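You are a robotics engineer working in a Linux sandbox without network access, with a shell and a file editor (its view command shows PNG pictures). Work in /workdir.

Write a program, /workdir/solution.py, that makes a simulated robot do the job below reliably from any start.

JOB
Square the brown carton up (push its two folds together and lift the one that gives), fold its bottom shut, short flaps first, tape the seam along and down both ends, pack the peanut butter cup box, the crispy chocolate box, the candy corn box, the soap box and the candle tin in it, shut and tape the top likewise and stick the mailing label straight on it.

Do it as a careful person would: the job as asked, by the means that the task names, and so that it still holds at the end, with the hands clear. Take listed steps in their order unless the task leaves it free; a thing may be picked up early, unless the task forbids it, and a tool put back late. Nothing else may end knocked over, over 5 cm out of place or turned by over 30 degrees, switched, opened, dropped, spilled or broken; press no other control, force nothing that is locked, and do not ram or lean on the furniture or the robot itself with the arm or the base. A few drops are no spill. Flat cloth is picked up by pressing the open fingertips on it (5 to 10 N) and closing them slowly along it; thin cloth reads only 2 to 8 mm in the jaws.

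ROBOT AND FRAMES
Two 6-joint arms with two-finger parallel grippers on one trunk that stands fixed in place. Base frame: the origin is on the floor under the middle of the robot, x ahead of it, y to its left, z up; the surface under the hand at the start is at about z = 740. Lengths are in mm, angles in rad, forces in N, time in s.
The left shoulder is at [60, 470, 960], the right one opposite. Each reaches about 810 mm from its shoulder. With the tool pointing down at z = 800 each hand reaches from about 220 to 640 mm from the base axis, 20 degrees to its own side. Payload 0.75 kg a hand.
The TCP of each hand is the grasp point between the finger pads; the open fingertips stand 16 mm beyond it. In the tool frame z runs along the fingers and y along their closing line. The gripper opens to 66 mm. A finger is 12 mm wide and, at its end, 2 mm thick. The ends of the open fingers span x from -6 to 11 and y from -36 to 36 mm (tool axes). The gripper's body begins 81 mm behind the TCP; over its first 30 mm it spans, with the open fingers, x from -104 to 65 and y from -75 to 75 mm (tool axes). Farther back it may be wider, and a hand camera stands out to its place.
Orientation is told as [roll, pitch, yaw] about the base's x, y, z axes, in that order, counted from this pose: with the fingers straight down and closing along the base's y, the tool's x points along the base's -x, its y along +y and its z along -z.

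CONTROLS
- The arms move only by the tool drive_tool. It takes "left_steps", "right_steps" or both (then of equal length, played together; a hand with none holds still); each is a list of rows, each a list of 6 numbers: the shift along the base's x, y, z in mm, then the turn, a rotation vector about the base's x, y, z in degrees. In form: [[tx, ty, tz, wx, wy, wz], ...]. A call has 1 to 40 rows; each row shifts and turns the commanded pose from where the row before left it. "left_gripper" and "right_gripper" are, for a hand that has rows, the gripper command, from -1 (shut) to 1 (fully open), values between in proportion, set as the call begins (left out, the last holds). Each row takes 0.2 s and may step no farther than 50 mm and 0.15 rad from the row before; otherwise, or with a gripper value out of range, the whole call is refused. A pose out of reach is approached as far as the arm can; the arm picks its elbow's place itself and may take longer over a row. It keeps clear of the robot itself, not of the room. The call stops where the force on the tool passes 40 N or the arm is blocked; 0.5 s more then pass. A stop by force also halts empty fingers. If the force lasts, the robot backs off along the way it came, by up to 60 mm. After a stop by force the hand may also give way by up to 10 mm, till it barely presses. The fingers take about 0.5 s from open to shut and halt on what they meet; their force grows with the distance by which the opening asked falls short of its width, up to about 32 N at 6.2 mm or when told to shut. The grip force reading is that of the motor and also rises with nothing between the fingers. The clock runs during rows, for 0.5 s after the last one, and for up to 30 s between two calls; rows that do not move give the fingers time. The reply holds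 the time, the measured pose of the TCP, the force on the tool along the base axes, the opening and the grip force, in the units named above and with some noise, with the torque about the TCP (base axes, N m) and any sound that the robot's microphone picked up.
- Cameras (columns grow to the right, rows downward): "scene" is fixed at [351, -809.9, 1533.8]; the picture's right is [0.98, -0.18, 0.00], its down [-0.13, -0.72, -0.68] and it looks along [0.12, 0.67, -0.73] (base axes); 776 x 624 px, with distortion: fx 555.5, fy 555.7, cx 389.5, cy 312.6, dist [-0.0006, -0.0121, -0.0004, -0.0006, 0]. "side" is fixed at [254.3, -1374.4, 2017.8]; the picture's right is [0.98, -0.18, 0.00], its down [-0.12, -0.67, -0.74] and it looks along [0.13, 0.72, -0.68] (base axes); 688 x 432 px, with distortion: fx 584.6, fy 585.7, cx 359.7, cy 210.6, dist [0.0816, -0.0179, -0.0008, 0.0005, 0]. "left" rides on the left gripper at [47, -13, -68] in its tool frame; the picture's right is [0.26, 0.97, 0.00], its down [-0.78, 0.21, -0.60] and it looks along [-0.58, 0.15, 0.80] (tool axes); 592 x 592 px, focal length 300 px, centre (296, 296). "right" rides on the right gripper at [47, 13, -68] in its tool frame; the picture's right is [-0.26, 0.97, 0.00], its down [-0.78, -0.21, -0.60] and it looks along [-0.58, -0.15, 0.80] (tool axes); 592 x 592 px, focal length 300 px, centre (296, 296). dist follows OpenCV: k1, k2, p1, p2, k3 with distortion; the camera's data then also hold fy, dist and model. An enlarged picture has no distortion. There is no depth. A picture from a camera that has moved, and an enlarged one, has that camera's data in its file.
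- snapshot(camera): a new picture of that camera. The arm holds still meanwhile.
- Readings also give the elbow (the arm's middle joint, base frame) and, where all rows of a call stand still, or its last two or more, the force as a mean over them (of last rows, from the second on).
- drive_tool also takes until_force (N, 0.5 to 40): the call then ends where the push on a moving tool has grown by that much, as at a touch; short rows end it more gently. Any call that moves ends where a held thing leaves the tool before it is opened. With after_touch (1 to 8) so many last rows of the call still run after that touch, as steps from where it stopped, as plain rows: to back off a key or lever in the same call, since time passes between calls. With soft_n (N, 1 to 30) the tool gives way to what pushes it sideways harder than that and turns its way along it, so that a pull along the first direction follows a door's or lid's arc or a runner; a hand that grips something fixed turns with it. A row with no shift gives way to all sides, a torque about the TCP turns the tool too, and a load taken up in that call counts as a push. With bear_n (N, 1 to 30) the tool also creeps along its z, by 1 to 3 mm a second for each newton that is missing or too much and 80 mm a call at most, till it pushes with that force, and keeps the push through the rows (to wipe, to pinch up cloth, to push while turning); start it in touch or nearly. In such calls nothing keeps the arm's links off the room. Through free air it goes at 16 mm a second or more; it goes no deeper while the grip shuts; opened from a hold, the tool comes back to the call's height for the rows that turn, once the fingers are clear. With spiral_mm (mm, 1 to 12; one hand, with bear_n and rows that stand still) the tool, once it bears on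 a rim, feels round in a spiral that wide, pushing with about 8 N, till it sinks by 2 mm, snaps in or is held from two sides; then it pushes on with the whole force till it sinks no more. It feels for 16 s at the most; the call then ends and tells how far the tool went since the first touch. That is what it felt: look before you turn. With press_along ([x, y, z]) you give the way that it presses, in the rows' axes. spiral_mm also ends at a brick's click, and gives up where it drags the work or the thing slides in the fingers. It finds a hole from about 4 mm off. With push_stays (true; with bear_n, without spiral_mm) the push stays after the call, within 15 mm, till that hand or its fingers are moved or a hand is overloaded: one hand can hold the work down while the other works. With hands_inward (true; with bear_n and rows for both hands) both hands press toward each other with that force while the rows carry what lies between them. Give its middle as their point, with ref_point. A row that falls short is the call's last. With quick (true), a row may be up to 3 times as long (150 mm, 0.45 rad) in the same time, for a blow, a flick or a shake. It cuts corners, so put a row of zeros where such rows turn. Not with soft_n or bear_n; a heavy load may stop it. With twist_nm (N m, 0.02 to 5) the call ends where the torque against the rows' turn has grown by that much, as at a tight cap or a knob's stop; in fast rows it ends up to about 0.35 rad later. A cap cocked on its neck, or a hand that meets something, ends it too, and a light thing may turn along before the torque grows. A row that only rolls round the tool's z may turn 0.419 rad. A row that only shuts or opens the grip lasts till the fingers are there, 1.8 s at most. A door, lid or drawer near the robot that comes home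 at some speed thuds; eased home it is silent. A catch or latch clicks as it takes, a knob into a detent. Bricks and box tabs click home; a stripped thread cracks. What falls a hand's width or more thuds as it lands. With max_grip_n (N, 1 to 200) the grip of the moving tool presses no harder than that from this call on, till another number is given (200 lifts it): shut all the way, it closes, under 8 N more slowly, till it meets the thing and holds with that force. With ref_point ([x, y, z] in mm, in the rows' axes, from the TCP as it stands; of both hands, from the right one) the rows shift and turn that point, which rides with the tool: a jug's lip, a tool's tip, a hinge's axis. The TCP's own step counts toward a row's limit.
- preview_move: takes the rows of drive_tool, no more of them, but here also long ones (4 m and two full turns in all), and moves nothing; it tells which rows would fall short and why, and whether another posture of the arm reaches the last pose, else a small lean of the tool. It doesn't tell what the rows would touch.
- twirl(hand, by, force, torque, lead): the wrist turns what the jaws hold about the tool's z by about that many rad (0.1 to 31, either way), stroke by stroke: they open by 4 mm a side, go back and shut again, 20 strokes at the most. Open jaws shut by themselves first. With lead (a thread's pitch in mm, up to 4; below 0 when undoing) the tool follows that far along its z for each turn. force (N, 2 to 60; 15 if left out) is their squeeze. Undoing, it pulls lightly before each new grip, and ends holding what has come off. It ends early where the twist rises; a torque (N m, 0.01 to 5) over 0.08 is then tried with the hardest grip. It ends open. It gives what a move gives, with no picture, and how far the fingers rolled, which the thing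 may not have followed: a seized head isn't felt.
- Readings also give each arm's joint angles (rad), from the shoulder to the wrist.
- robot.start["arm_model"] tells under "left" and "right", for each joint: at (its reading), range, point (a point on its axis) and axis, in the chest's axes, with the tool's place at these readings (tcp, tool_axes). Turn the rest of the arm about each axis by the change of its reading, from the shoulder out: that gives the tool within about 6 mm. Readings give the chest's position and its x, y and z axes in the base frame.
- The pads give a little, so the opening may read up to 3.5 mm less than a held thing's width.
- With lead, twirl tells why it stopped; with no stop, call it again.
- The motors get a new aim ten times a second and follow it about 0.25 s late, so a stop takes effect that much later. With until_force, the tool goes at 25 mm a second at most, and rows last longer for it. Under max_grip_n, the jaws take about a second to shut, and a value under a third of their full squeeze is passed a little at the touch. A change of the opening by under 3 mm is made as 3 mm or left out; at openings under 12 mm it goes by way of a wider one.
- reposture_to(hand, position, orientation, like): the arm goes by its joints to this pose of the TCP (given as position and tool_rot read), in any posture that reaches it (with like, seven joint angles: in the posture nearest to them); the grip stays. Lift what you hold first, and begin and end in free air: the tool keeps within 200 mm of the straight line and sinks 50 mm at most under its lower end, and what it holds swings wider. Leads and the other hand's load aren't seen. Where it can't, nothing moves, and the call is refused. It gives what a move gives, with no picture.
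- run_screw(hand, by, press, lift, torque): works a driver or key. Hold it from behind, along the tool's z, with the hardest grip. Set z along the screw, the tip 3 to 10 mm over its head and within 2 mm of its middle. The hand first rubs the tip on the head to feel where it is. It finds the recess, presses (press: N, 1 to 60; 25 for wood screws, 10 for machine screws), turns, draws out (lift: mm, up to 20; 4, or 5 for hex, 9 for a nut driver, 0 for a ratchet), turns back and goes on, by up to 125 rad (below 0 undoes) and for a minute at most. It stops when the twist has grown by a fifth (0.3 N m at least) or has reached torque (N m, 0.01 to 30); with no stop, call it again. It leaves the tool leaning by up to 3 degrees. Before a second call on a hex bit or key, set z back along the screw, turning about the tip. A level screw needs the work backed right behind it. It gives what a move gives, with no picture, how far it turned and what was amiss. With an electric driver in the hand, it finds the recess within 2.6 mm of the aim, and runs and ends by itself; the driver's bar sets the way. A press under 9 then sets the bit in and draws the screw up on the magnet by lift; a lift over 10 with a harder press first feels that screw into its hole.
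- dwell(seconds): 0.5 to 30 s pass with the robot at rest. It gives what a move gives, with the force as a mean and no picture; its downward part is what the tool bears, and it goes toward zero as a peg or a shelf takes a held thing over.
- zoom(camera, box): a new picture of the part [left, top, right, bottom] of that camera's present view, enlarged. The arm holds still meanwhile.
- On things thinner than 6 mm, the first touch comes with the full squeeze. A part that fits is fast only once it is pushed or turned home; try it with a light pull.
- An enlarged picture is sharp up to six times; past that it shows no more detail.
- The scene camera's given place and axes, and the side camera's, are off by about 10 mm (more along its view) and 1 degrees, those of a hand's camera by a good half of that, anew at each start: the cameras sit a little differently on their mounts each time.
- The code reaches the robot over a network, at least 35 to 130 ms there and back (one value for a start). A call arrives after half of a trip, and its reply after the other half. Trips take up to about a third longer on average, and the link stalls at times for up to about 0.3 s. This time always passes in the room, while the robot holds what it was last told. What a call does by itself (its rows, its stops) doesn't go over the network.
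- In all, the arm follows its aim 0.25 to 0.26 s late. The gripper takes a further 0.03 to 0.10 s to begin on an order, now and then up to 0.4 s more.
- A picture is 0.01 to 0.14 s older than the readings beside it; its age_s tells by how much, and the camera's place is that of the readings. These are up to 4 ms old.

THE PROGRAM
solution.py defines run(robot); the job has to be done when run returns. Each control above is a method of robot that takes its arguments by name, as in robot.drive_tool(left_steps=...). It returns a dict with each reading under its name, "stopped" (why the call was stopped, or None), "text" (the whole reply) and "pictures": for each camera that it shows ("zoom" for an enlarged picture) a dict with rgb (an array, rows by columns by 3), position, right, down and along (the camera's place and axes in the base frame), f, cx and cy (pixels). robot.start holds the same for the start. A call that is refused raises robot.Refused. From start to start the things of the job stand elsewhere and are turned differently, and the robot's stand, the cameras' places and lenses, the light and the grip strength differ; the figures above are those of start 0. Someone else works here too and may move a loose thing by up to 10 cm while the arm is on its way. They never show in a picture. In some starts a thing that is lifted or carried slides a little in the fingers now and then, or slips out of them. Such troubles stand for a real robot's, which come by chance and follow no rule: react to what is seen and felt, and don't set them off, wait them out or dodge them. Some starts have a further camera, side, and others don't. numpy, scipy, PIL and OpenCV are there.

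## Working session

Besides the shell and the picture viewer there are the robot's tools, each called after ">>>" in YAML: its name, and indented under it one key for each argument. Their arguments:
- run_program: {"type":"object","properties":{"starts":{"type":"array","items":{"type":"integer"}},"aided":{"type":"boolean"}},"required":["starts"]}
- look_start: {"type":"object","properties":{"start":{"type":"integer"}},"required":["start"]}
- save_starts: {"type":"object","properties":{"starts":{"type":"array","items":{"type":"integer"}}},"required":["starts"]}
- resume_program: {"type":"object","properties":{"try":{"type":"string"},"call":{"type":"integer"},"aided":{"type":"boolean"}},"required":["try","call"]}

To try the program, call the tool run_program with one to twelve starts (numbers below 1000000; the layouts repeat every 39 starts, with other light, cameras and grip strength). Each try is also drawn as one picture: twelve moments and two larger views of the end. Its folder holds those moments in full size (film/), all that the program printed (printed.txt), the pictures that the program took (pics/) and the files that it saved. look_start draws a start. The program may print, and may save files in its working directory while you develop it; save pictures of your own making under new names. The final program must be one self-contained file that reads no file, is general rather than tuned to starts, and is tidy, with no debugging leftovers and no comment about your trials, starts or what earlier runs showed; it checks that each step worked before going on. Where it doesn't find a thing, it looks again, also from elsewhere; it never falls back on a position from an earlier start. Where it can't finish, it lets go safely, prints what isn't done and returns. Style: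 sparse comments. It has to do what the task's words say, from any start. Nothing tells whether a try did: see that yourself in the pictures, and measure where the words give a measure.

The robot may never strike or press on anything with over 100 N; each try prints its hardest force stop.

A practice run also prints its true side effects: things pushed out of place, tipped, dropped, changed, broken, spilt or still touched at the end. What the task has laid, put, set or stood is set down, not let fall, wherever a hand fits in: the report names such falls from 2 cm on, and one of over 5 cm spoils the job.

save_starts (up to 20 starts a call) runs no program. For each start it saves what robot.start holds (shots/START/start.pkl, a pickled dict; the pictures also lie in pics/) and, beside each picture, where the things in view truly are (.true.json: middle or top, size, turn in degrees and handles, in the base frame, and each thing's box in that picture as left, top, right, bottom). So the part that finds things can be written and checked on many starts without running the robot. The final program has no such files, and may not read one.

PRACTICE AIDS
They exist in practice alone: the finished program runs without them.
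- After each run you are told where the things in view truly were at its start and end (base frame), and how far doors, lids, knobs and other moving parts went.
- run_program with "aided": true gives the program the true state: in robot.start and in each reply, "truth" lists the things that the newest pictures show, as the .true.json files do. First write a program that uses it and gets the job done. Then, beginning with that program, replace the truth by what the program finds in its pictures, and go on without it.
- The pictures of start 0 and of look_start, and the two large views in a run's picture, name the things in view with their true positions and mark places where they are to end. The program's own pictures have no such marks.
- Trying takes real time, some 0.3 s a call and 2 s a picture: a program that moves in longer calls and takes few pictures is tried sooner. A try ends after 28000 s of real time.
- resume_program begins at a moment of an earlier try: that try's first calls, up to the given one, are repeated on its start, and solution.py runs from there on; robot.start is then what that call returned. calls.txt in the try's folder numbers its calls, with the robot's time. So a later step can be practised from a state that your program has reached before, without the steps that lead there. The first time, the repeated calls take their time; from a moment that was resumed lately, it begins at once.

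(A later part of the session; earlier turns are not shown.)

>>> run_program:
  starts: [118,122,125,128,130,131,132,133,134,136,138,140]
  aided: true

```text
start 118: the program ran to its end; ended at 1076 s after 500 calls; force stops 0; side effects: none; picture: runs/111_start118/film.png
truly, at the start (base frame, mm): brown carton middle [394.0, 102.0, 742.0], turned -74.0 degrees; peanut butter cup box middle [414.0, 394.0, 760.0], turned -176.0 degrees; brown carton inside top [351.0, 89.0, 828.0], turned -74.0 degrees; crispy chocolate box middle [407.0, 487.0, 759.0], turned -174.0 degrees; candy corn box middle [548.0, 404.0, 761.0], turned -179.0 degrees; soap box middle [536.0, 497.0, 761.0], turned -176.0 degrees; candle tin middle [632.0, 466.0, 764.0], turned 94.0 degrees; mailing label middle [441.0, -427.0, 821.0], turned -91.0 degrees; brown carton front bottom flap middle [304.0, 75.0, 742.0], turned to 0.0 degrees (shut 90.0, open 0.0); brown carton left bottom flap middle [298.0, 110.0, 749.0], turned to 0.0 degrees (shut 90.0, open 0.0); brown carton back bottom flap middle [352.0, -87.0, 752.0], turned to 0.0 degrees (shut 90.0, open 0.0); brown carton left wall middle [384.0, 136.0, 749.0], turned to 2.0 degrees (shut 90.0, open 0.0); brown carton right bottom flap middle [366.0, -120.0, 745.0], turned to -0.0 degrees (shut 90.0, open 0.0); brown carton back wall middle [442.0, -61.0, 752.0], turned to 178.0 degrees (shut 90.0, open 0.0); brown carton right wall middle [452.0, -95.0, 745.0], turned to 2.0 degrees (shut 90.0, open 0.0); brown carton left top flap middle [470.0, 161.0, 749.0], turned to 0.0 degrees (shut 90.0, open 0.0)
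truly, at the end (base frame, mm): brown carton middle [435.0, 60.0, 792.0], turned -30.0 degrees; peanut butter cup box middle [351.0, -37.0, 761.0], turned 152.0 degrees; brown carton inside top [391.0, -15.0, 748.0], turned -30.0 degrees; crispy chocolate box middle [376.0, 36.0, 760.0], turned 151.0 degrees; candy corn box middle [375.0, 39.0, 788.0], turned 151.0 degrees; soap box middle [323.0, -14.0, 792.0], turned 151.0 degrees; candle tin middle [382.0, -45.0, 791.0], turned 65.0 degrees; mailing label middle [377.0, -56.0, 845.0], turned 60.0 degrees; brown carton back top flap middle [375.0, -56.0, 843.0], turned to 90.2 degrees (shut 90.0, open 0.0); brown carton left top flap middle [327.0, 24.0, 839.0], turned to 89.9 degrees (shut 90.0, open 0.0); brown carton front top flap middle [413.0, 23.0, 843.0], turned to 90.2 degrees (shut 90.0, open 0.0); brown carton back wall middle [353.0, -93.0, 792.0], turned to 92.2 degrees (shut 90.0, open 0.0); brown carton right top flap middle [461.0, -57.0, 836.0], turned to 94.2 degrees (shut 90.0, open 0.0); brown carton left wall middle [288.0, 44.0, 792.0], turned to 87.8 degrees (shut 90.0, open 0.0); black tape gun middle [441.0, -287.0, 775.0], turned -2.0 degrees; brown carton right wall middle [499.0, -77.0, 792.0], turned to 87.8 degrees (shut 90.0, open 0.0)
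truly, parts that move: brown carton front bottom flap turns from 90 (shut) to 0 (open) degrees: 0 at the start, 0 to 90.5 on the way, 90 at the end; brown carton left bottom flap turns from 90 (shut) to 0 (open) degrees: 0 at the start, -0.6 to 155.1 on the way, 89.7 at the end; brown carton back bottom flap turns from 90 (shut) to 0 (open) degrees: 0 at the start, 0 to 90.5 on the way, 90 at the end; brown carton left wall turns from 90 (shut) to 0 (open) degrees: 2 at the start, 2 to 135 on the way, 87.8 at the end; brown carton right bottom flap turns from 90 (shut) to 0 (open) degrees: -0 at the start, -0.2 to 155.9 on the way, 90.4 at the end; brown carton back wall turns from 90 (shut) to 0 (open) degrees: 178 at the start, 45 to 178 on the way, 92.2 at the end; brown carton right wall turns from 90 (shut) to 0 (open) degrees: 2 at the start, 2 to 135 on the way, 87.8 at the end; brown carton left top flap turns from 90 (shut) to 0 (open) degrees: 0 at the start, 0 to 102.3 on the way, 89.9 at the end
The label is 0.7 degrees off straight.

start 122: the program ran to its end; ended at 1111 s after 546 calls; force stops 0; side effects: none; picture: runs/111_start122/film.png
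truly, at the start (base frame, mm): brown carton middle [373.0, 165.0, 742.0], turned -75.0 degrees; peanut butter cup box middle [529.0, 491.0, 760.0], turned -11.0 degrees; brown carton inside top [330.0, 154.0, 828.0], turned -75.0 degrees; crispy chocolate box middle [511.0, 400.0, 759.0], turned -9.0 degrees; candy corn box middle [396.0, 517.0, 761.0], turned -14.0 degrees; soap box middle [383.0, 425.0, 761.0], turned -11.0 degrees; candle tin middle [299.0, 481.0, 764.0], turned -101.0 degrees; mailing label middle [414.0, -385.0, 821.0], turned -93.0 degrees; brown carton back bottom flap middle [326.0, -23.0, 752.0], turned to 0.0 degrees (shut 90.0, open 0.0); brown carton right bottom flap middle [339.0, -56.0, 745.0], turned to -0.0 degrees (shut 90.0, open 0.0); brown carton front bottom flap middle [282.0, 141.0, 742.0], turned to 0.0 degrees (shut 90.0, open 0.0); brown carton back wall middle [416.0, 1.0, 752.0], turned to 178.0 degrees (shut 90.0, open 0.0); brown carton left bottom flap middle [277.0, 176.0, 749.0], turned to 0.0 degrees (shut 90.0, open 0.0); brown carton left wall middle [364.0, 199.0, 749.0], turned to 2.0 degrees (shut 90.0, open 0.0); brown carton back top flap middle [507.0, 25.0, 752.0], turned to 0.0 degrees (shut 90.0, open 0.0); treat board middle [427.0, 465.0, 743.0], turned -101.0 degrees
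truly, at the end (base frame, mm): brown carton middle [420.0, 65.0, 792.0], turned -30.0 degrees; peanut butter cup box middle [338.0, -37.0, 760.0], turned -27.0 degrees; brown carton inside top [376.0, -10.0, 748.0], turned -30.0 degrees; crispy chocolate box middle [358.0, 39.0, 760.0], turned -29.0 degrees; candy corn box middle [367.0, 40.0, 788.0], turned -31.0 degrees; soap box middle [305.0, -7.0, 792.0], turned -29.0 degrees; candle tin middle [367.0, -42.0, 791.0], turned -132.0 degrees; mailing label middle [369.0, -51.0, 845.0], turned 61.0 degrees; brown carton back top flap middle [360.0, -51.0, 843.0], turned to 90.2 degrees (shut 90.0, open 0.0); brown carton left top flap middle [311.0, 29.0, 839.0], turned to 89.9 degrees (shut 90.0, open 0.0); brown carton front top flap middle [398.0, 27.0, 843.0], turned to 90.2 degrees (shut 90.0, open 0.0); brown carton back wall middle [338.0, -89.0, 792.0], turned to 92.1 degrees (shut 90.0, open 0.0); brown carton right top flap middle [446.0, -52.0, 838.0], turned to 91.5 degrees (shut 90.0, open 0.0); brown carton left wall middle [273.0, 49.0, 792.0], turned to 87.9 degrees (shut 90.0, open 0.0); black tape gun middle [418.0, -244.0, 775.0], turned -3.0 degrees; brown carton right wall middle [485.0, -73.0, 792.0], turned to 87.9 degrees (shut 90.0, open 0.0)
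truly, parts that move: brown carton back bottom flap turns from 90 (shut) to 0 (open) degrees: 0 at the start, 0 to 90.5 on the way, 90 at the end; brown carton right bottom flap turns from 90 (shut) to 0 (open) degrees: -0 at the start, -0 to 156.2 on the way, 90.4 at the end; brown carton front bottom flap turns from 90 (shut) to 0 (open) degrees: 0 at the start, 0 to 90.5 on the way, 90 at the end; brown carton back wall turns from 90 (shut) to 0 (open) degrees: 178 at the start, 45 to 178 on the way, 92.1 at the end; brown carton left bottom flap turns from 90 (shut) to 0 (open) degrees: 0 at the start, -1.1 to 154.5 on the way, 89.7 at the end; brown carton left wall turns from 90 (shut) to 0 (open) degrees: 2 at the start, 2 to 135 on the way, 87.9 at the end; brown carton back top flap turns from 90 (shut) to 0 (open) degrees: 0 at the start, -1.3 to 90.3 on the way, 90.2 at the end; brown carton left top flap turns from 90 (shut) to 0 (open) degrees: 0 at the start, 0 to 101.7 on the way, 89.9 at the end
Trying to pack the peanut butter cup box: stopped in row 5 (left hand): the held thing left the tool; the commanded pose is now the measured one
The label is 0.7 degrees off straight.

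start 125: the program ran to its end; ended at 1133 s after 549 calls; force stops 0; side effects: none; picture: runs/111_start125/film.png
truly, at the start (base frame, mm): brown carton middle [362.0, 100.0, 742.0], turned -101.0 degrees; peanut butter cup box middle [638.0, 424.0, 760.0], turned -38.0 degrees; brown carton inside top [318.0, 108.0, 829.0], turned -101.0 degrees; crispy chocolate box middle [581.0, 350.0, 759.0], turned -36.0 degrees; candy corn box middle [531.0, 506.0, 761.0], turned -41.0 degrees; soap box middle [478.0, 429.0, 761.0], turned -38.0 degrees; candle tin middle [427.0, 516.0, 764.0], turned -128.0 degrees; mailing label middle [418.0, -412.0, 821.0], turned -95.0 degrees; brown carton back wall middle [330.0, -67.0, 752.0], turned to 178.0 degrees (shut 90.0, open 0.0); brown carton back top flap middle [422.0, -85.0, 752.0], turned to 0.0 degrees (shut 90.0, open 0.0); brown carton back bottom flap middle [238.0, -49.0, 752.0], turned to 0.0 degrees (shut 90.0, open 0.0); brown carton left wall middle [369.0, 134.0, 749.0], turned to 2.0 degrees (shut 90.0, open 0.0); brown carton front top flap middle [454.0, 82.0, 742.0], turned to 0.0 degrees (shut 90.0, open 0.0); brown carton front bottom flap middle [270.0, 117.0, 742.0], turned to 0.1 degrees (shut 90.0, open 0.0); brown carton left top flap middle [457.0, 117.0, 749.0], turned to 0.0 degrees (shut 90.0, open 0.0); brown carton left bottom flap middle [280.0, 151.0, 749.0], turned to 0.0 degrees (shut 90.0, open 0.0)
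truly, at the end (base frame, mm): brown carton middle [422.0, 72.0, 792.0], turned -29.0 degrees; peanut butter cup box middle [342.0, -23.0, 761.0], turned -27.0 degrees; brown carton inside top [380.0, -4.0, 748.0], turned -29.0 degrees; crispy chocolate box middle [367.0, 49.0, 760.0], turned -29.0 degrees; candy corn box middle [364.0, 52.0, 788.0], turned -28.0 degrees; soap box middle [312.0, -1.0, 792.0], turned -30.0 degrees; candle tin middle [371.0, -34.0, 791.0], turned -163.0 degrees; mailing label middle [370.0, -44.0, 845.0], turned 61.0 degrees; brown carton back top flap middle [364.0, -45.0, 843.0], turned to 90.1 degrees (shut 90.0, open 0.0); brown carton left top flap middle [315.0, 34.0, 839.0], turned to 89.9 degrees (shut 90.0, open 0.0); brown carton front top flap middle [401.0, 34.0, 843.0], turned to 90.1 degrees (shut 90.0, open 0.0); brown carton back wall middle [343.0, -83.0, 792.0], turned to 92.2 degrees (shut 90.0, open 0.0); brown carton right top flap middle [451.0, -45.0, 835.0], turned to 94.9 degrees (shut 90.0, open 0.0); brown carton left wall middle [276.0, 54.0, 792.0], turned to 87.8 degrees (shut 90.0, open 0.0); black tape gun middle [427.0, -273.0, 775.0], turned -6.0 degrees; brown carton right wall middle [489.0, -65.0, 792.0], turned to 87.8 degrees (shut 90.0, open 0.0)
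truly, parts that move: brown carton back wall turns from 90 (shut) to 0 (open) degrees: 178 at the start, 45 to 178 on the way, 92.2 at the end; brown carton back top flap turns from 90 (shut) to 0 (open) degrees: 0 at the start, -1.3 to 90.3 on the way, 90.1 at the end; brown carton back bottom flap turns from 90 (shut) to 0 (open) degrees: 0 at the start, 0 to 90.5 on the way, 90 at the end; brown carton left wall turns from 90 (shut) to 0 (open) degrees: 2 at the start, 2 to 135 on the way, 87.8 at the end; brown carton front top flap turns from 90 (shut) to 0 (open) degrees: 0 at the start, 0 to 90.3 on the way, 90.1 at the end; brown carton front bottom flap turns from 90 (shut) to 0 (open) degrees: 0.1 at the start, 0.1 to 90.4 on the way, 90 at the end; brown carton left top flap turns from 90 (shut) to 0 (open) degrees: 0 at the start, 0 to 101.7 on the way, 89.9 at the end; brown carton left bottom flap turns from 90 (shut) to 0 (open) degrees: 0 at the start, -1.5 to 154.1 on the way, 89.7 at the end
Trying to tape the bottom: stopped in row 16 (right hand): the held thing left the tool; the commanded pose is now the measured one
The label is 0.3 degrees off straight.

start 128: the program ran to its end; ended at 1058 s after 526 calls; force stops 0; side effects: none; picture: runs/111_start128/film.png
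truly, at the start (base frame, mm): brown carton middle [485.0, 77.0, 742.0], turned -88.0 degrees; peanut butter cup box middle [612.0, 384.0, 760.0], turned -25.0 degrees; brown carton inside top [440.0, 75.0, 828.0], turned -88.0 degrees; crispy chocolate box middle [573.0, 300.0, 759.0], turned -23.0 degrees; candy corn box middle [489.0, 441.0, 761.0], turned -28.0 degrees; soap box middle [455.0, 355.0, 761.0], turned -25.0 degrees; candle tin middle [386.0, 428.0, 764.0], turned -115.0 degrees; mailing label middle [449.0, -497.0, 821.0], turned -93.0 degrees; treat board middle [507.0, 384.0, 743.0], turned -115.0 degrees; brown carton back bottom flap middle [398.0, -97.0, 752.0], turned to 0.0 degrees (shut 90.0, open 0.0); brown carton right bottom flap middle [403.0, -132.0, 745.0], turned to -0.0 degrees (shut 90.0, open 0.0); brown carton front bottom flap middle [391.0, 73.0, 742.0], turned to 0.0 degrees (shut 90.0, open 0.0); brown carton back wall middle [492.0, -93.0, 752.0], turned to 178.0 degrees (shut 90.0, open 0.0); brown carton left bottom flap middle [394.0, 108.0, 749.0], turned to 0.0 degrees (shut 90.0, open 0.0); brown carton left wall middle [484.0, 112.0, 749.0], turned to 2.0 degrees (shut 90.0, open 0.0); brown carton left top flap middle [573.0, 116.0, 749.0], turned to 0.0 degrees (shut 90.0, open 0.0)
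truly, at the end (base frame, mm): brown carton middle [437.0, 51.0, 792.0], turned -31.0 degrees; peanut butter cup box middle [352.0, -44.0, 761.0], turned -28.0 degrees; brown carton inside top [393.0, -24.0, 748.0], turned -31.0 degrees; crispy chocolate box middle [378.0, 27.0, 760.0], turned -30.0 degrees; candy corn box middle [381.0, 28.0, 788.0], turned -29.0 degrees; soap box middle [328.0, -23.0, 791.0], turned -31.0 degrees; candle tin middle [386.0, -57.0, 791.0], turned -138.0 degrees; mailing label middle [380.0, -62.0, 845.0], turned 59.0 degrees; brown carton left top flap middle [329.0, 16.0, 839.0], turned to 89.9 degrees (shut 90.0, open 0.0); brown carton back top flap middle [376.0, -65.0, 843.0], turned to 90.1 degrees (shut 90.0, open 0.0); brown carton front top flap middle [415.0, 14.0, 843.0], turned to 90.1 degrees (shut 90.0, open 0.0); brown carton back wall middle [354.0, -102.0, 792.0], turned to 92.2 degrees (shut 90.0, open 0.0); brown carton right top flap middle [463.0, -67.0, 837.0], turned to 92.7 degrees (shut 90.0, open 0.0); brown carton left wall middle [291.0, 36.0, 792.0], turned to 87.8 degrees (shut 90.0, open 0.0); brown carton right wall middle [500.0, -87.0, 792.0], turned to 87.8 degrees (shut 90.0, open 0.0); brown carton left bottom flap middle [329.0, 16.0, 745.0], turned to 89.7 degrees (shut 90.0, open 0.0)
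truly, parts that move: brown carton back bottom flap turns from 90 (shut) to 0 (open) degrees: 0 at the start, 0 to 90.4 on the way, 90 at the end; brown carton right bottom flap turns from 90 (shut) to 0 (open) degrees: -0 at the start, -0.3 to 153.6 on the way, 89.7 at the end; brown carton front bottom flap turns from 90 (shut) to 0 (open) degrees: 0 at the start, 0 to 90.4 on the way, 90 at the end; brown carton back wall turns from 90 (shut) to 0 (open) degrees: 178 at the start, 45 to 178 on the way, 92.2 at the end; brown carton left bottom flap turns from 90 (shut) to 0 (open) degrees: 0 at the start, 0 to 154.6 on the way, 89.7 at the end; brown carton left wall turns from 90 (shut) to 0 (open) degrees: 2 at the start, 2 to 135 on the way, 87.8 at the end; brown carton left top flap turns from 90 (shut) to 0 (open) degrees: 0 at the start, 0 to 102.5 on the way, 89.9 at the end; brown carton back top flap turns from 90 (shut) to 0 (open) degrees: 0 at the start, -0.7 to 90.3 on the way, 90.1 at the end
The label is 0.0 degrees off straight.

start 130: the program ran to its end; ended at 1108 s after 529 calls; force stops 0; side effects: none; picture: runs/111_start130/film.png
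truly, at the start (base frame, mm): brown carton middle [471.0, 28.0, 742.0], turned -100.0 degrees; peanut butter cup box middle [692.0, 447.0, 760.0], turned 12.0 degrees; brown carton inside top [427.0, 36.0, 829.0], turned -100.0 degrees; crispy chocolate box middle [711.0, 356.0, 759.0], turned 14.0 degrees; candy corn box middle [560.0, 419.0, 761.0], turned 9.0 degrees; soap box middle [584.0, 329.0, 761.0], turned 12.0 degrees; candle tin middle [485.0, 347.0, 764.0], turned -78.0 degrees; mailing label middle [476.0, -486.0, 821.0], turned -82.0 degrees; brown carton back bottom flap middle [351.0, -124.0, 752.0], turned to 0.0 degrees (shut 90.0, open 0.0); brown carton back wall middle [443.0, -139.0, 752.0], turned to 178.0 degrees (shut 90.0, open 0.0); brown carton front bottom flap middle [379.0, 44.0, 742.0], turned to 0.0 degrees (shut 90.0, open 0.0); brown carton left bottom flap middle [388.0, 78.0, 749.0], turned to 0.0 degrees (shut 90.0, open 0.0); brown carton left wall middle [477.0, 63.0, 749.0], turned to 2.0 degrees (shut 90.0, open 0.0); brown carton back top flap middle [536.0, -155.0, 752.0], turned to -0.1 degrees (shut 90.0, open 0.0); brown carton front top flap middle [564.0, 13.0, 742.0], turned to 0.0 degrees (shut 90.0, open 0.0); brown carton left top flap middle [566.0, 48.0, 749.0], turned to 0.0 degrees (shut 90.0, open 0.0)
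truly, at the end (base frame, mm): brown carton middle [435.0, 59.0, 792.0], turned -31.0 degrees; peanut butter cup box middle [345.0, -31.0, 761.0], turned -29.0 degrees; brown carton inside top [391.0, -16.0, 748.0], turned -31.0 degrees; crispy chocolate box middle [378.0, 38.0, 760.0], turned -30.0 degrees; candy corn box middle [380.0, 36.0, 788.0], turned -30.0 degrees; soap box middle [319.0, -8.0, 790.0], turned -31.0 degrees; candle tin middle [374.0, -42.0, 793.0], turned -93.0 degrees; mailing label middle [377.0, -53.0, 845.0], turned 59.0 degrees; brown carton left top flap middle [327.0, 24.0, 839.0], turned to 89.9 degrees (shut 90.0, open 0.0); brown carton back top flap middle [374.0, -56.0, 843.0], turned to 90.2 degrees (shut 90.0, open 0.0); brown carton front top flap middle [413.0, 22.0, 843.0], turned to 90.2 degrees (shut 90.0, open 0.0); brown carton back wall middle [352.0, -93.0, 792.0], turned to 92.2 degrees (shut 90.0, open 0.0); brown carton right top flap middle [461.0, -59.0, 836.0], turned to 94.4 degrees (shut 90.0, open 0.0); brown carton left wall middle [289.0, 45.0, 792.0], turned to 87.8 degrees (shut 90.0, open 0.0); brown carton right wall middle [498.0, -80.0, 792.0], turned to 87.8 degrees (shut 90.0, open 0.0); brown carton left bottom flap middle [327.0, 24.0, 745.0], turned to 89.7 degrees (shut 90.0, open 0.0)
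truly, parts that move: brown carton back bottom flap turns from 90 (shut) to 0 (open) degrees: 0 at the start, 0 to 90.6 on the way, 90 at the end; brown carton back wall turns from 90 (shut) to 0 (open) degrees: 178 at the start, 45 to 178 on the way, 92.2 at the end; brown carton front bottom flap turns from 90 (shut) to 0 (open) degrees: 0 at the start, 0 to 90.6 on the way, 90 at the end; brown carton left bottom flap turns from 90 (shut) to 0 (open) degrees: 0 at the start, -0.5 to 156.4 on the way, 89.7 at the end; brown carton left wall turns from 90 (shut) to 0 (open) degrees: 2 at the start, 2 to 135 on the way, 87.8 at the end; brown carton back top flap turns from 90 (shut) to 0 (open) degrees: -0.1 at the start, -1.1 to 90.3 on the way, 90.2 at the end; brown carton front top flap turns from 90 (shut) to 0 (open) degrees: 0 at the start, 0 to 90.3 on the way, 90.2 at the end; brown carton left top flap turns from 90 (shut) to 0 (open) degrees: 0 at the start, -1.1 to 103.3 on the way, 89.9 at the end
The label is 0.0 degrees off straight.

start 131: the program ran to its end; ended at 1031 s after 495 calls; force stops 0; side effects: none; picture: runs/111_start131/film.png
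truly, at the start (base frame, mm): brown carton middle [387.0, 50.0, 742.0], turned -81.0 degrees; peanut butter cup box middle [363.0, 371.0, 760.0], turned 170.0 degrees; brown carton inside top [343.0, 42.0, 828.0], turned -81.0 degrees; crispy chocolate box middle [380.0, 462.0, 759.0], turned 172.0 degrees; candy corn box middle [496.0, 347.0, 761.0], turned 167.0 degrees; soap box middle [508.0, 439.0, 761.0], turned 170.0 degrees; candle tin middle [592.0, 385.0, 764.0], turned 80.0 degrees; mailing label middle [461.0, -484.0, 821.0], turned -95.0 degrees; brown carton left bottom flap middle [293.0, 69.0, 749.0], turned to 0.0 degrees (shut 90.0, open 0.0); brown carton front bottom flap middle [295.0, 34.0, 742.0], turned to 0.0 degrees (shut 90.0, open 0.0); brown carton left wall middle [382.0, 84.0, 749.0], turned to 2.0 degrees (shut 90.0, open 0.0); brown carton back bottom flap middle [323.0, -133.0, 752.0], turned to 0.0 degrees (shut 90.0, open 0.0); brown carton back wall middle [415.0, -118.0, 752.0], turned to 178.0 degrees (shut 90.0, open 0.0); brown carton left top flap middle [470.0, 99.0, 749.0], turned to 0.0 degrees (shut 90.0, open 0.0); brown carton front top flap middle [480.0, 65.0, 742.0], turned to 0.0 degrees (shut 90.0, open 0.0); treat board middle [465.0, 398.0, 743.0], turned 80.0 degrees
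truly, at the end (base frame, mm): brown carton middle [439.0, 50.0, 792.0], turned -32.0 degrees; peanut butter cup box middle [350.0, -40.0, 761.0], turned 150.0 degrees; brown carton inside top [392.0, -23.0, 748.0], turned -32.0 degrees; crispy chocolate box middle [381.0, 29.0, 760.0], turned 148.0 degrees; candy corn box middle [376.0, 31.0, 788.0], turned 150.0 degrees; soap box middle [325.0, -19.0, 792.0], turned 149.0 degrees; candle tin middle [381.0, -55.0, 791.0], turned 57.0 degrees; mailing label middle [382.0, -62.0, 845.0], turned 57.0 degrees; brown carton back top flap middle [374.0, -63.0, 843.0], turned to 90.2 degrees (shut 90.0, open 0.0); brown carton left top flap middle [330.0, 19.0, 839.0], turned to 89.9 degrees (shut 90.0, open 0.0); brown carton front top flap middle [416.0, 14.0, 843.0], turned to 90.1 degrees (shut 90.0, open 0.0); brown carton back wall middle [351.0, -100.0, 792.0], turned to 92.2 degrees (shut 90.0, open 0.0); brown carton right top flap middle [461.0, -68.0, 835.0], turned to 95.0 degrees (shut 90.0, open 0.0); brown carton left wall middle [292.0, 41.0, 792.0], turned to 87.8 degrees (shut 90.0, open 0.0); brown carton right wall middle [498.0, -90.0, 792.0], turned to 87.8 degrees (shut 90.0, open 0.0); brown carton left bottom flap middle [330.0, 19.0, 745.0], turned to 89.7 degrees (shut 90.0, open 0.0)
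truly, parts that move: brown carton left bottom flap turns from 90 (shut) to 0 (open) degrees: 0 at the start, -1 to 154.6 on the way, 89.7 at the end; brown carton front bottom flap turns from 90 (shut) to 0 (open) degrees: 0 at the start, 0 to 90.5 on the way, 90 at the end; brown carton left wall turns from 90 (shut) to 0 (open) degrees: 2 at the start, 2 to 135 on the way, 87.8 at the end; brown carton back bottom flap turns from 90 (shut) to 0 (open) degrees: 0 at the start, 0 to 90.6 on the way, 90 at the end; brown carton back wall turns from 90 (shut) to 0 (open) degrees: 178 at the start, 45 to 178 on the way, 92.2 at the end; brown carton left top flap turns from 90 (shut) to 0 (open) degrees: 0 at the start, -1.2 to 100.2 on the way, 89.9 at the end; brown carton front top flap turns from 90 (shut) to 0 (open) degrees: 0 at the start, -0.1 to 90.3 on the way, 90.1 at the end; brown carton right top flap turns from 90 (shut) to 0 (open) degrees: -0 at the start, -0.7 to 156.8 on the way, 95 at the end
The label is 0.7 degrees off straight.

start 132: the program ran to its end; ended at 1099 s after 509 calls; force stops 0; side effects: none; picture: runs/111_start132/film.png
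truly, at the start (base frame, mm): brown carton middle [402.0, 103.0, 742.0], turned -76.0 degrees; peanut butter cup box middle [566.0, 371.0, 760.0], turned -87.0 degrees; brown carton inside top [358.0, 93.0, 828.0], turned -76.0 degrees; crispy chocolate box middle [474.0, 366.0, 759.0], turned -85.0 degrees; candy corn box middle [559.0, 506.0, 761.0], turned -90.0 degrees; soap box middle [467.0, 496.0, 761.0], turned -87.0 degrees; candle tin middle [500.0, 591.0, 764.0], turned -177.0 degrees; mailing label middle [474.0, -415.0, 821.0], turned -82.0 degrees; brown carton back bottom flap middle [350.0, -84.0, 752.0], turned to 0.0 degrees (shut 90.0, open 0.0); brown carton front bottom flap middle [310.0, 81.0, 742.0], turned to 0.0 degrees (shut 90.0, open 0.0); brown carton back wall middle [442.0, -62.0, 752.0], turned to 178.0 degrees (shut 90.0, open 0.0); brown carton left bottom flap middle [306.0, 116.0, 749.0], turned to 0.0 degrees (shut 90.0, open 0.0); brown carton left wall middle [393.0, 137.0, 749.0], turned to 2.0 degrees (shut 90.0, open 0.0); brown carton back top flap middle [533.0, -40.0, 752.0], turned to 0.0 degrees (shut 90.0, open 0.0); brown carton front top flap middle [493.0, 125.0, 742.0], turned to 0.0 degrees (shut 90.0, open 0.0); brown carton left top flap middle [481.0, 158.0, 749.0], turned to 0.0 degrees (shut 90.0, open 0.0)
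truly, at the end (base frame, mm): brown carton middle [435.0, 54.0, 792.0], turned -31.0 degrees; peanut butter cup box middle [342.0, -40.0, 761.0], turned -29.0 degrees; crispy chocolate box middle [373.0, 30.0, 760.0], turned -30.0 degrees; candy corn box middle [374.0, 34.0, 788.0], turned -32.0 degrees; soap box middle [314.0, -10.0, 790.0], turned -33.0 degrees; candle tin middle [374.0, -48.0, 793.0], turned 137.0 degrees; mailing label middle [375.0, -57.0, 845.0], turned 59.0 degrees; brown carton left top flap middle [326.0, 20.0, 839.0], turned to 89.9 degrees (shut 90.0, open 0.0); brown carton back top flap middle [373.0, -61.0, 843.0], turned to 90.2 degrees (shut 90.0, open 0.0); brown carton front top flap middle [413.0, 17.0, 843.0], turned to 90.2 degrees (shut 90.0, open 0.0); brown carton back wall middle [350.0, -98.0, 792.0], turned to 92.2 degrees (shut 90.0, open 0.0); brown carton right top flap middle [459.0, -64.0, 835.0], turned to 95.0 degrees (shut 90.0, open 0.0); brown carton left wall middle [289.0, 41.0, 792.0], turned to 87.8 degrees (shut 90.0, open 0.0); black tape gun middle [453.0, -277.0, 775.0], turned 7.0 degrees; brown carton right wall middle [497.0, -85.0, 792.0], turned to 87.8 degrees (shut 90.0, open 0.0); brown carton left bottom flap middle [326.0, 20.0, 745.0], turned to 89.7 degrees (shut 90.0, open 0.0)
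truly, parts that move: brown carton back bottom flap turns from 90 (shut) to 0 (open) degrees: 0 at the start, 0 to 90.5 on the way, 90 at the end; brown carton front bottom flap turns from 90 (shut) to 0 (open) degrees: 0 at the start, 0 to 90.4 on the way, 90 at the end; brown carton back wall turns from 90 (shut) to 0 (open) degrees: 178 at the start, 45 to 178 on the way, 92.2 at the end; brown carton left bottom flap turns from 90 (shut) to 0 (open) degrees: 0 at the start, -0.6 to 155.7 on the way, 89.7 at the end; brown carton left wall turns from 90 (shut) to 0 (open) degrees: 2 at the start, 2 to 135 on the way, 87.8 at the end; brown carton back top flap turns from 90 (shut) to 0 (open) degrees: 0 at the start, -0.4 to 90.3 on the way, 90.2 at the end; brown carton front top flap turns from 90 (shut) to 0 (open) degrees: 0 at the start, 0 to 90.3 on the way, 90.2 at the end; brown carton left top flap turns from 90 (shut) to 0 (open) degrees: 0 at the start, -1.8 to 102.9 on the way, 89.9 at the end
The label is 0.6 degrees off straight.

start 133: the program ran to its end; ended at 999 s after 467 calls; force stops 0; side effects: none; picture: runs/111_start133/film.png
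truly, at the start (base frame, mm): brown carton middle [439.0, 75.0, 742.0], turned -90.0 degrees; peanut butter cup box middle [611.0, 437.0, 760.0], turned -6.0 degrees; brown carton inside top [394.0, 75.0, 828.0], turned -90.0 degrees; crispy chocolate box middle [601.0, 345.0, 759.0], turned -4.0 degrees; candy corn box middle [477.0, 452.0, 761.0], turned -9.0 degrees; soap box middle [472.0, 359.0, 761.0], turned -6.0 degrees; candle tin middle [384.0, 408.0, 764.0], turned -96.0 degrees; mailing label middle [464.0, -469.0, 821.0], turned -90.0 degrees; brown carton back bottom flap middle [345.0, -95.0, 752.0], turned to 0.0 degrees (shut 90.0, open 0.0); brown carton right bottom flap middle [349.0, -130.0, 745.0], turned to -0.0 degrees (shut 90.0, open 0.0); brown carton front bottom flap middle [345.0, 75.0, 742.0], turned to 0.0 degrees (shut 90.0, open 0.0); brown carton back wall middle [439.0, -95.0, 752.0], turned to 178.0 degrees (shut 90.0, open 0.0); brown carton left bottom flap middle [349.0, 110.0, 749.0], turned to 0.0 degrees (shut 90.0, open 0.0); brown carton right wall middle [439.0, -130.0, 745.0], turned to 2.0 degrees (shut 90.0, open 0.0); treat board middle [512.0, 403.0, 743.0], turned -96.0 degrees; brown carton left wall middle [439.0, 110.0, 749.0], turned to 2.0 degrees (shut 90.0, open 0.0)
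truly, at the end (base frame, mm): brown carton middle [439.0, 51.0, 792.0], turned -32.0 degrees; peanut butter cup box middle [350.0, -46.0, 761.0], turned -29.0 degrees; brown carton inside top [394.0, -23.0, 748.0], turned -32.0 degrees; crispy chocolate box middle [378.0, 29.0, 760.0], turned -30.0 degrees; candy corn box middle [380.0, 30.0, 788.0], turned -30.0 degrees; soap box middle [326.0, -20.0, 792.0], turned -31.0 degrees; candle tin middle [383.0, -54.0, 791.0], turned -116.0 degrees; mailing label middle [377.0, -58.0, 845.0], turned 58.0 degrees; brown carton back top flap middle [376.0, -63.0, 843.0], turned to 90.2 degrees (shut 90.0, open 0.0); brown carton left top flap middle [330.0, 18.0, 839.0], turned to 89.9 degrees (shut 90.0, open 0.0); brown carton front top flap middle [416.0, 15.0, 843.0], turned to 90.1 degrees (shut 90.0, open 0.0); brown carton back wall middle [354.0, -100.0, 792.0], turned to 92.2 degrees (shut 90.0, open 0.0); brown carton right top flap middle [463.0, -67.0, 836.0], turned to 94.2 degrees (shut 90.0, open 0.0); brown carton left wall middle [292.0, 39.0, 792.0], turned to 87.8 degrees (shut 90.0, open 0.0); brown carton right wall middle [500.0, -88.0, 792.0], turned to 87.8 degrees (shut 90.0, open 0.0); brown carton left bottom flap middle [330.0, 18.0, 745.0], turned to 89.7 degrees (shut 90.0, open 0.0)
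truly, parts that move: brown carton back bottom flap turns from 90 (shut) to 0 (open) degrees: 0 at the start, 0 to 90.5 on the way, 90 at the end; brown carton right bottom flap turns from 90 (shut) to 0 (open) degrees: -0 at the start, -0.6 to 156.8 on the way, 91.1 at the end; brown carton front bottom flap turns from 90 (shut) to 0 (open) degrees: 0 at the start, 0 to 90.5 on the way, 90 at the end; brown carton back wall turns from 90 (shut) to 0 (open) degrees: 178 at the start, 45 to 178 on the way, 92.2 at the end; brown carton left bottom flap turns from 90 (shut) to 0 (open) degrees: 0 at the start, -0.3 to 156.7 on the way, 89.7 at the end; brown carton right wall turns from 90 (shut) to 0 (open) degrees: 2 at the start, 2 to 135 on the way, 87.8 at the end; brown carton left wall turns from 90 (shut) to 0 (open) degrees: 2 at the start, 2 to 135 on the way, 87.8 at the end; brown carton right top flap turns from 90 (shut) to 0 (open) degrees: -0 at the start, -0.3 to 155.6 on the way, 94.2 at the end
The label is 0.0 degrees off straight.

start 134: the program ran to its end; ended at 1107 s after 539 calls; force stops 0; side effects: none; picture: runs/111_start134/film.png
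truly, at the start (base frame, mm): brown carton middle [389.0, 75.0, 742.0], turned -90.0 degrees; peanut butter cup box middle [673.0, 384.0, 760.0], turned -30.0 degrees; brown carton inside top [344.0, 75.0, 828.0], turned -90.0 degrees; crispy chocolate box middle [626.0, 304.0, 759.0], turned -28.0 degrees; candy corn box middle [556.0, 452.0, 761.0], turned -33.0 degrees; soap box middle [513.0, 369.0, 761.0], turned -30.0 degrees; candle tin middle [452.0, 449.0, 764.0], turned -120.0 degrees; mailing label middle [414.0, -469.0, 821.0], turned -90.0 degrees; brown carton back wall middle [389.0, -95.0, 752.0], turned to 178.0 degrees (shut 90.0, open 0.0); brown carton back bottom flap middle [295.0, -95.0, 752.0], turned to 0.0 degrees (shut 90.0, open 0.0); brown carton front bottom flap middle [295.0, 75.0, 742.0], turned to 0.0 degrees (shut 90.0, open 0.0); brown carton left wall middle [389.0, 110.0, 749.0], turned to 2.0 degrees (shut 90.0, open 0.0); brown carton left bottom flap middle [299.0, 110.0, 749.0], turned to 0.0 degrees (shut 90.0, open 0.0); brown carton right wall middle [389.0, -130.0, 745.0], turned to 2.0 degrees (shut 90.0, open 0.0); brown carton right bottom flap middle [299.0, -130.0, 745.0], turned to -0.0 degrees (shut 90.0, open 0.0); brown carton back top flap middle [483.0, -95.0, 752.0], turned to 0.0 degrees (shut 90.0, open 0.0)
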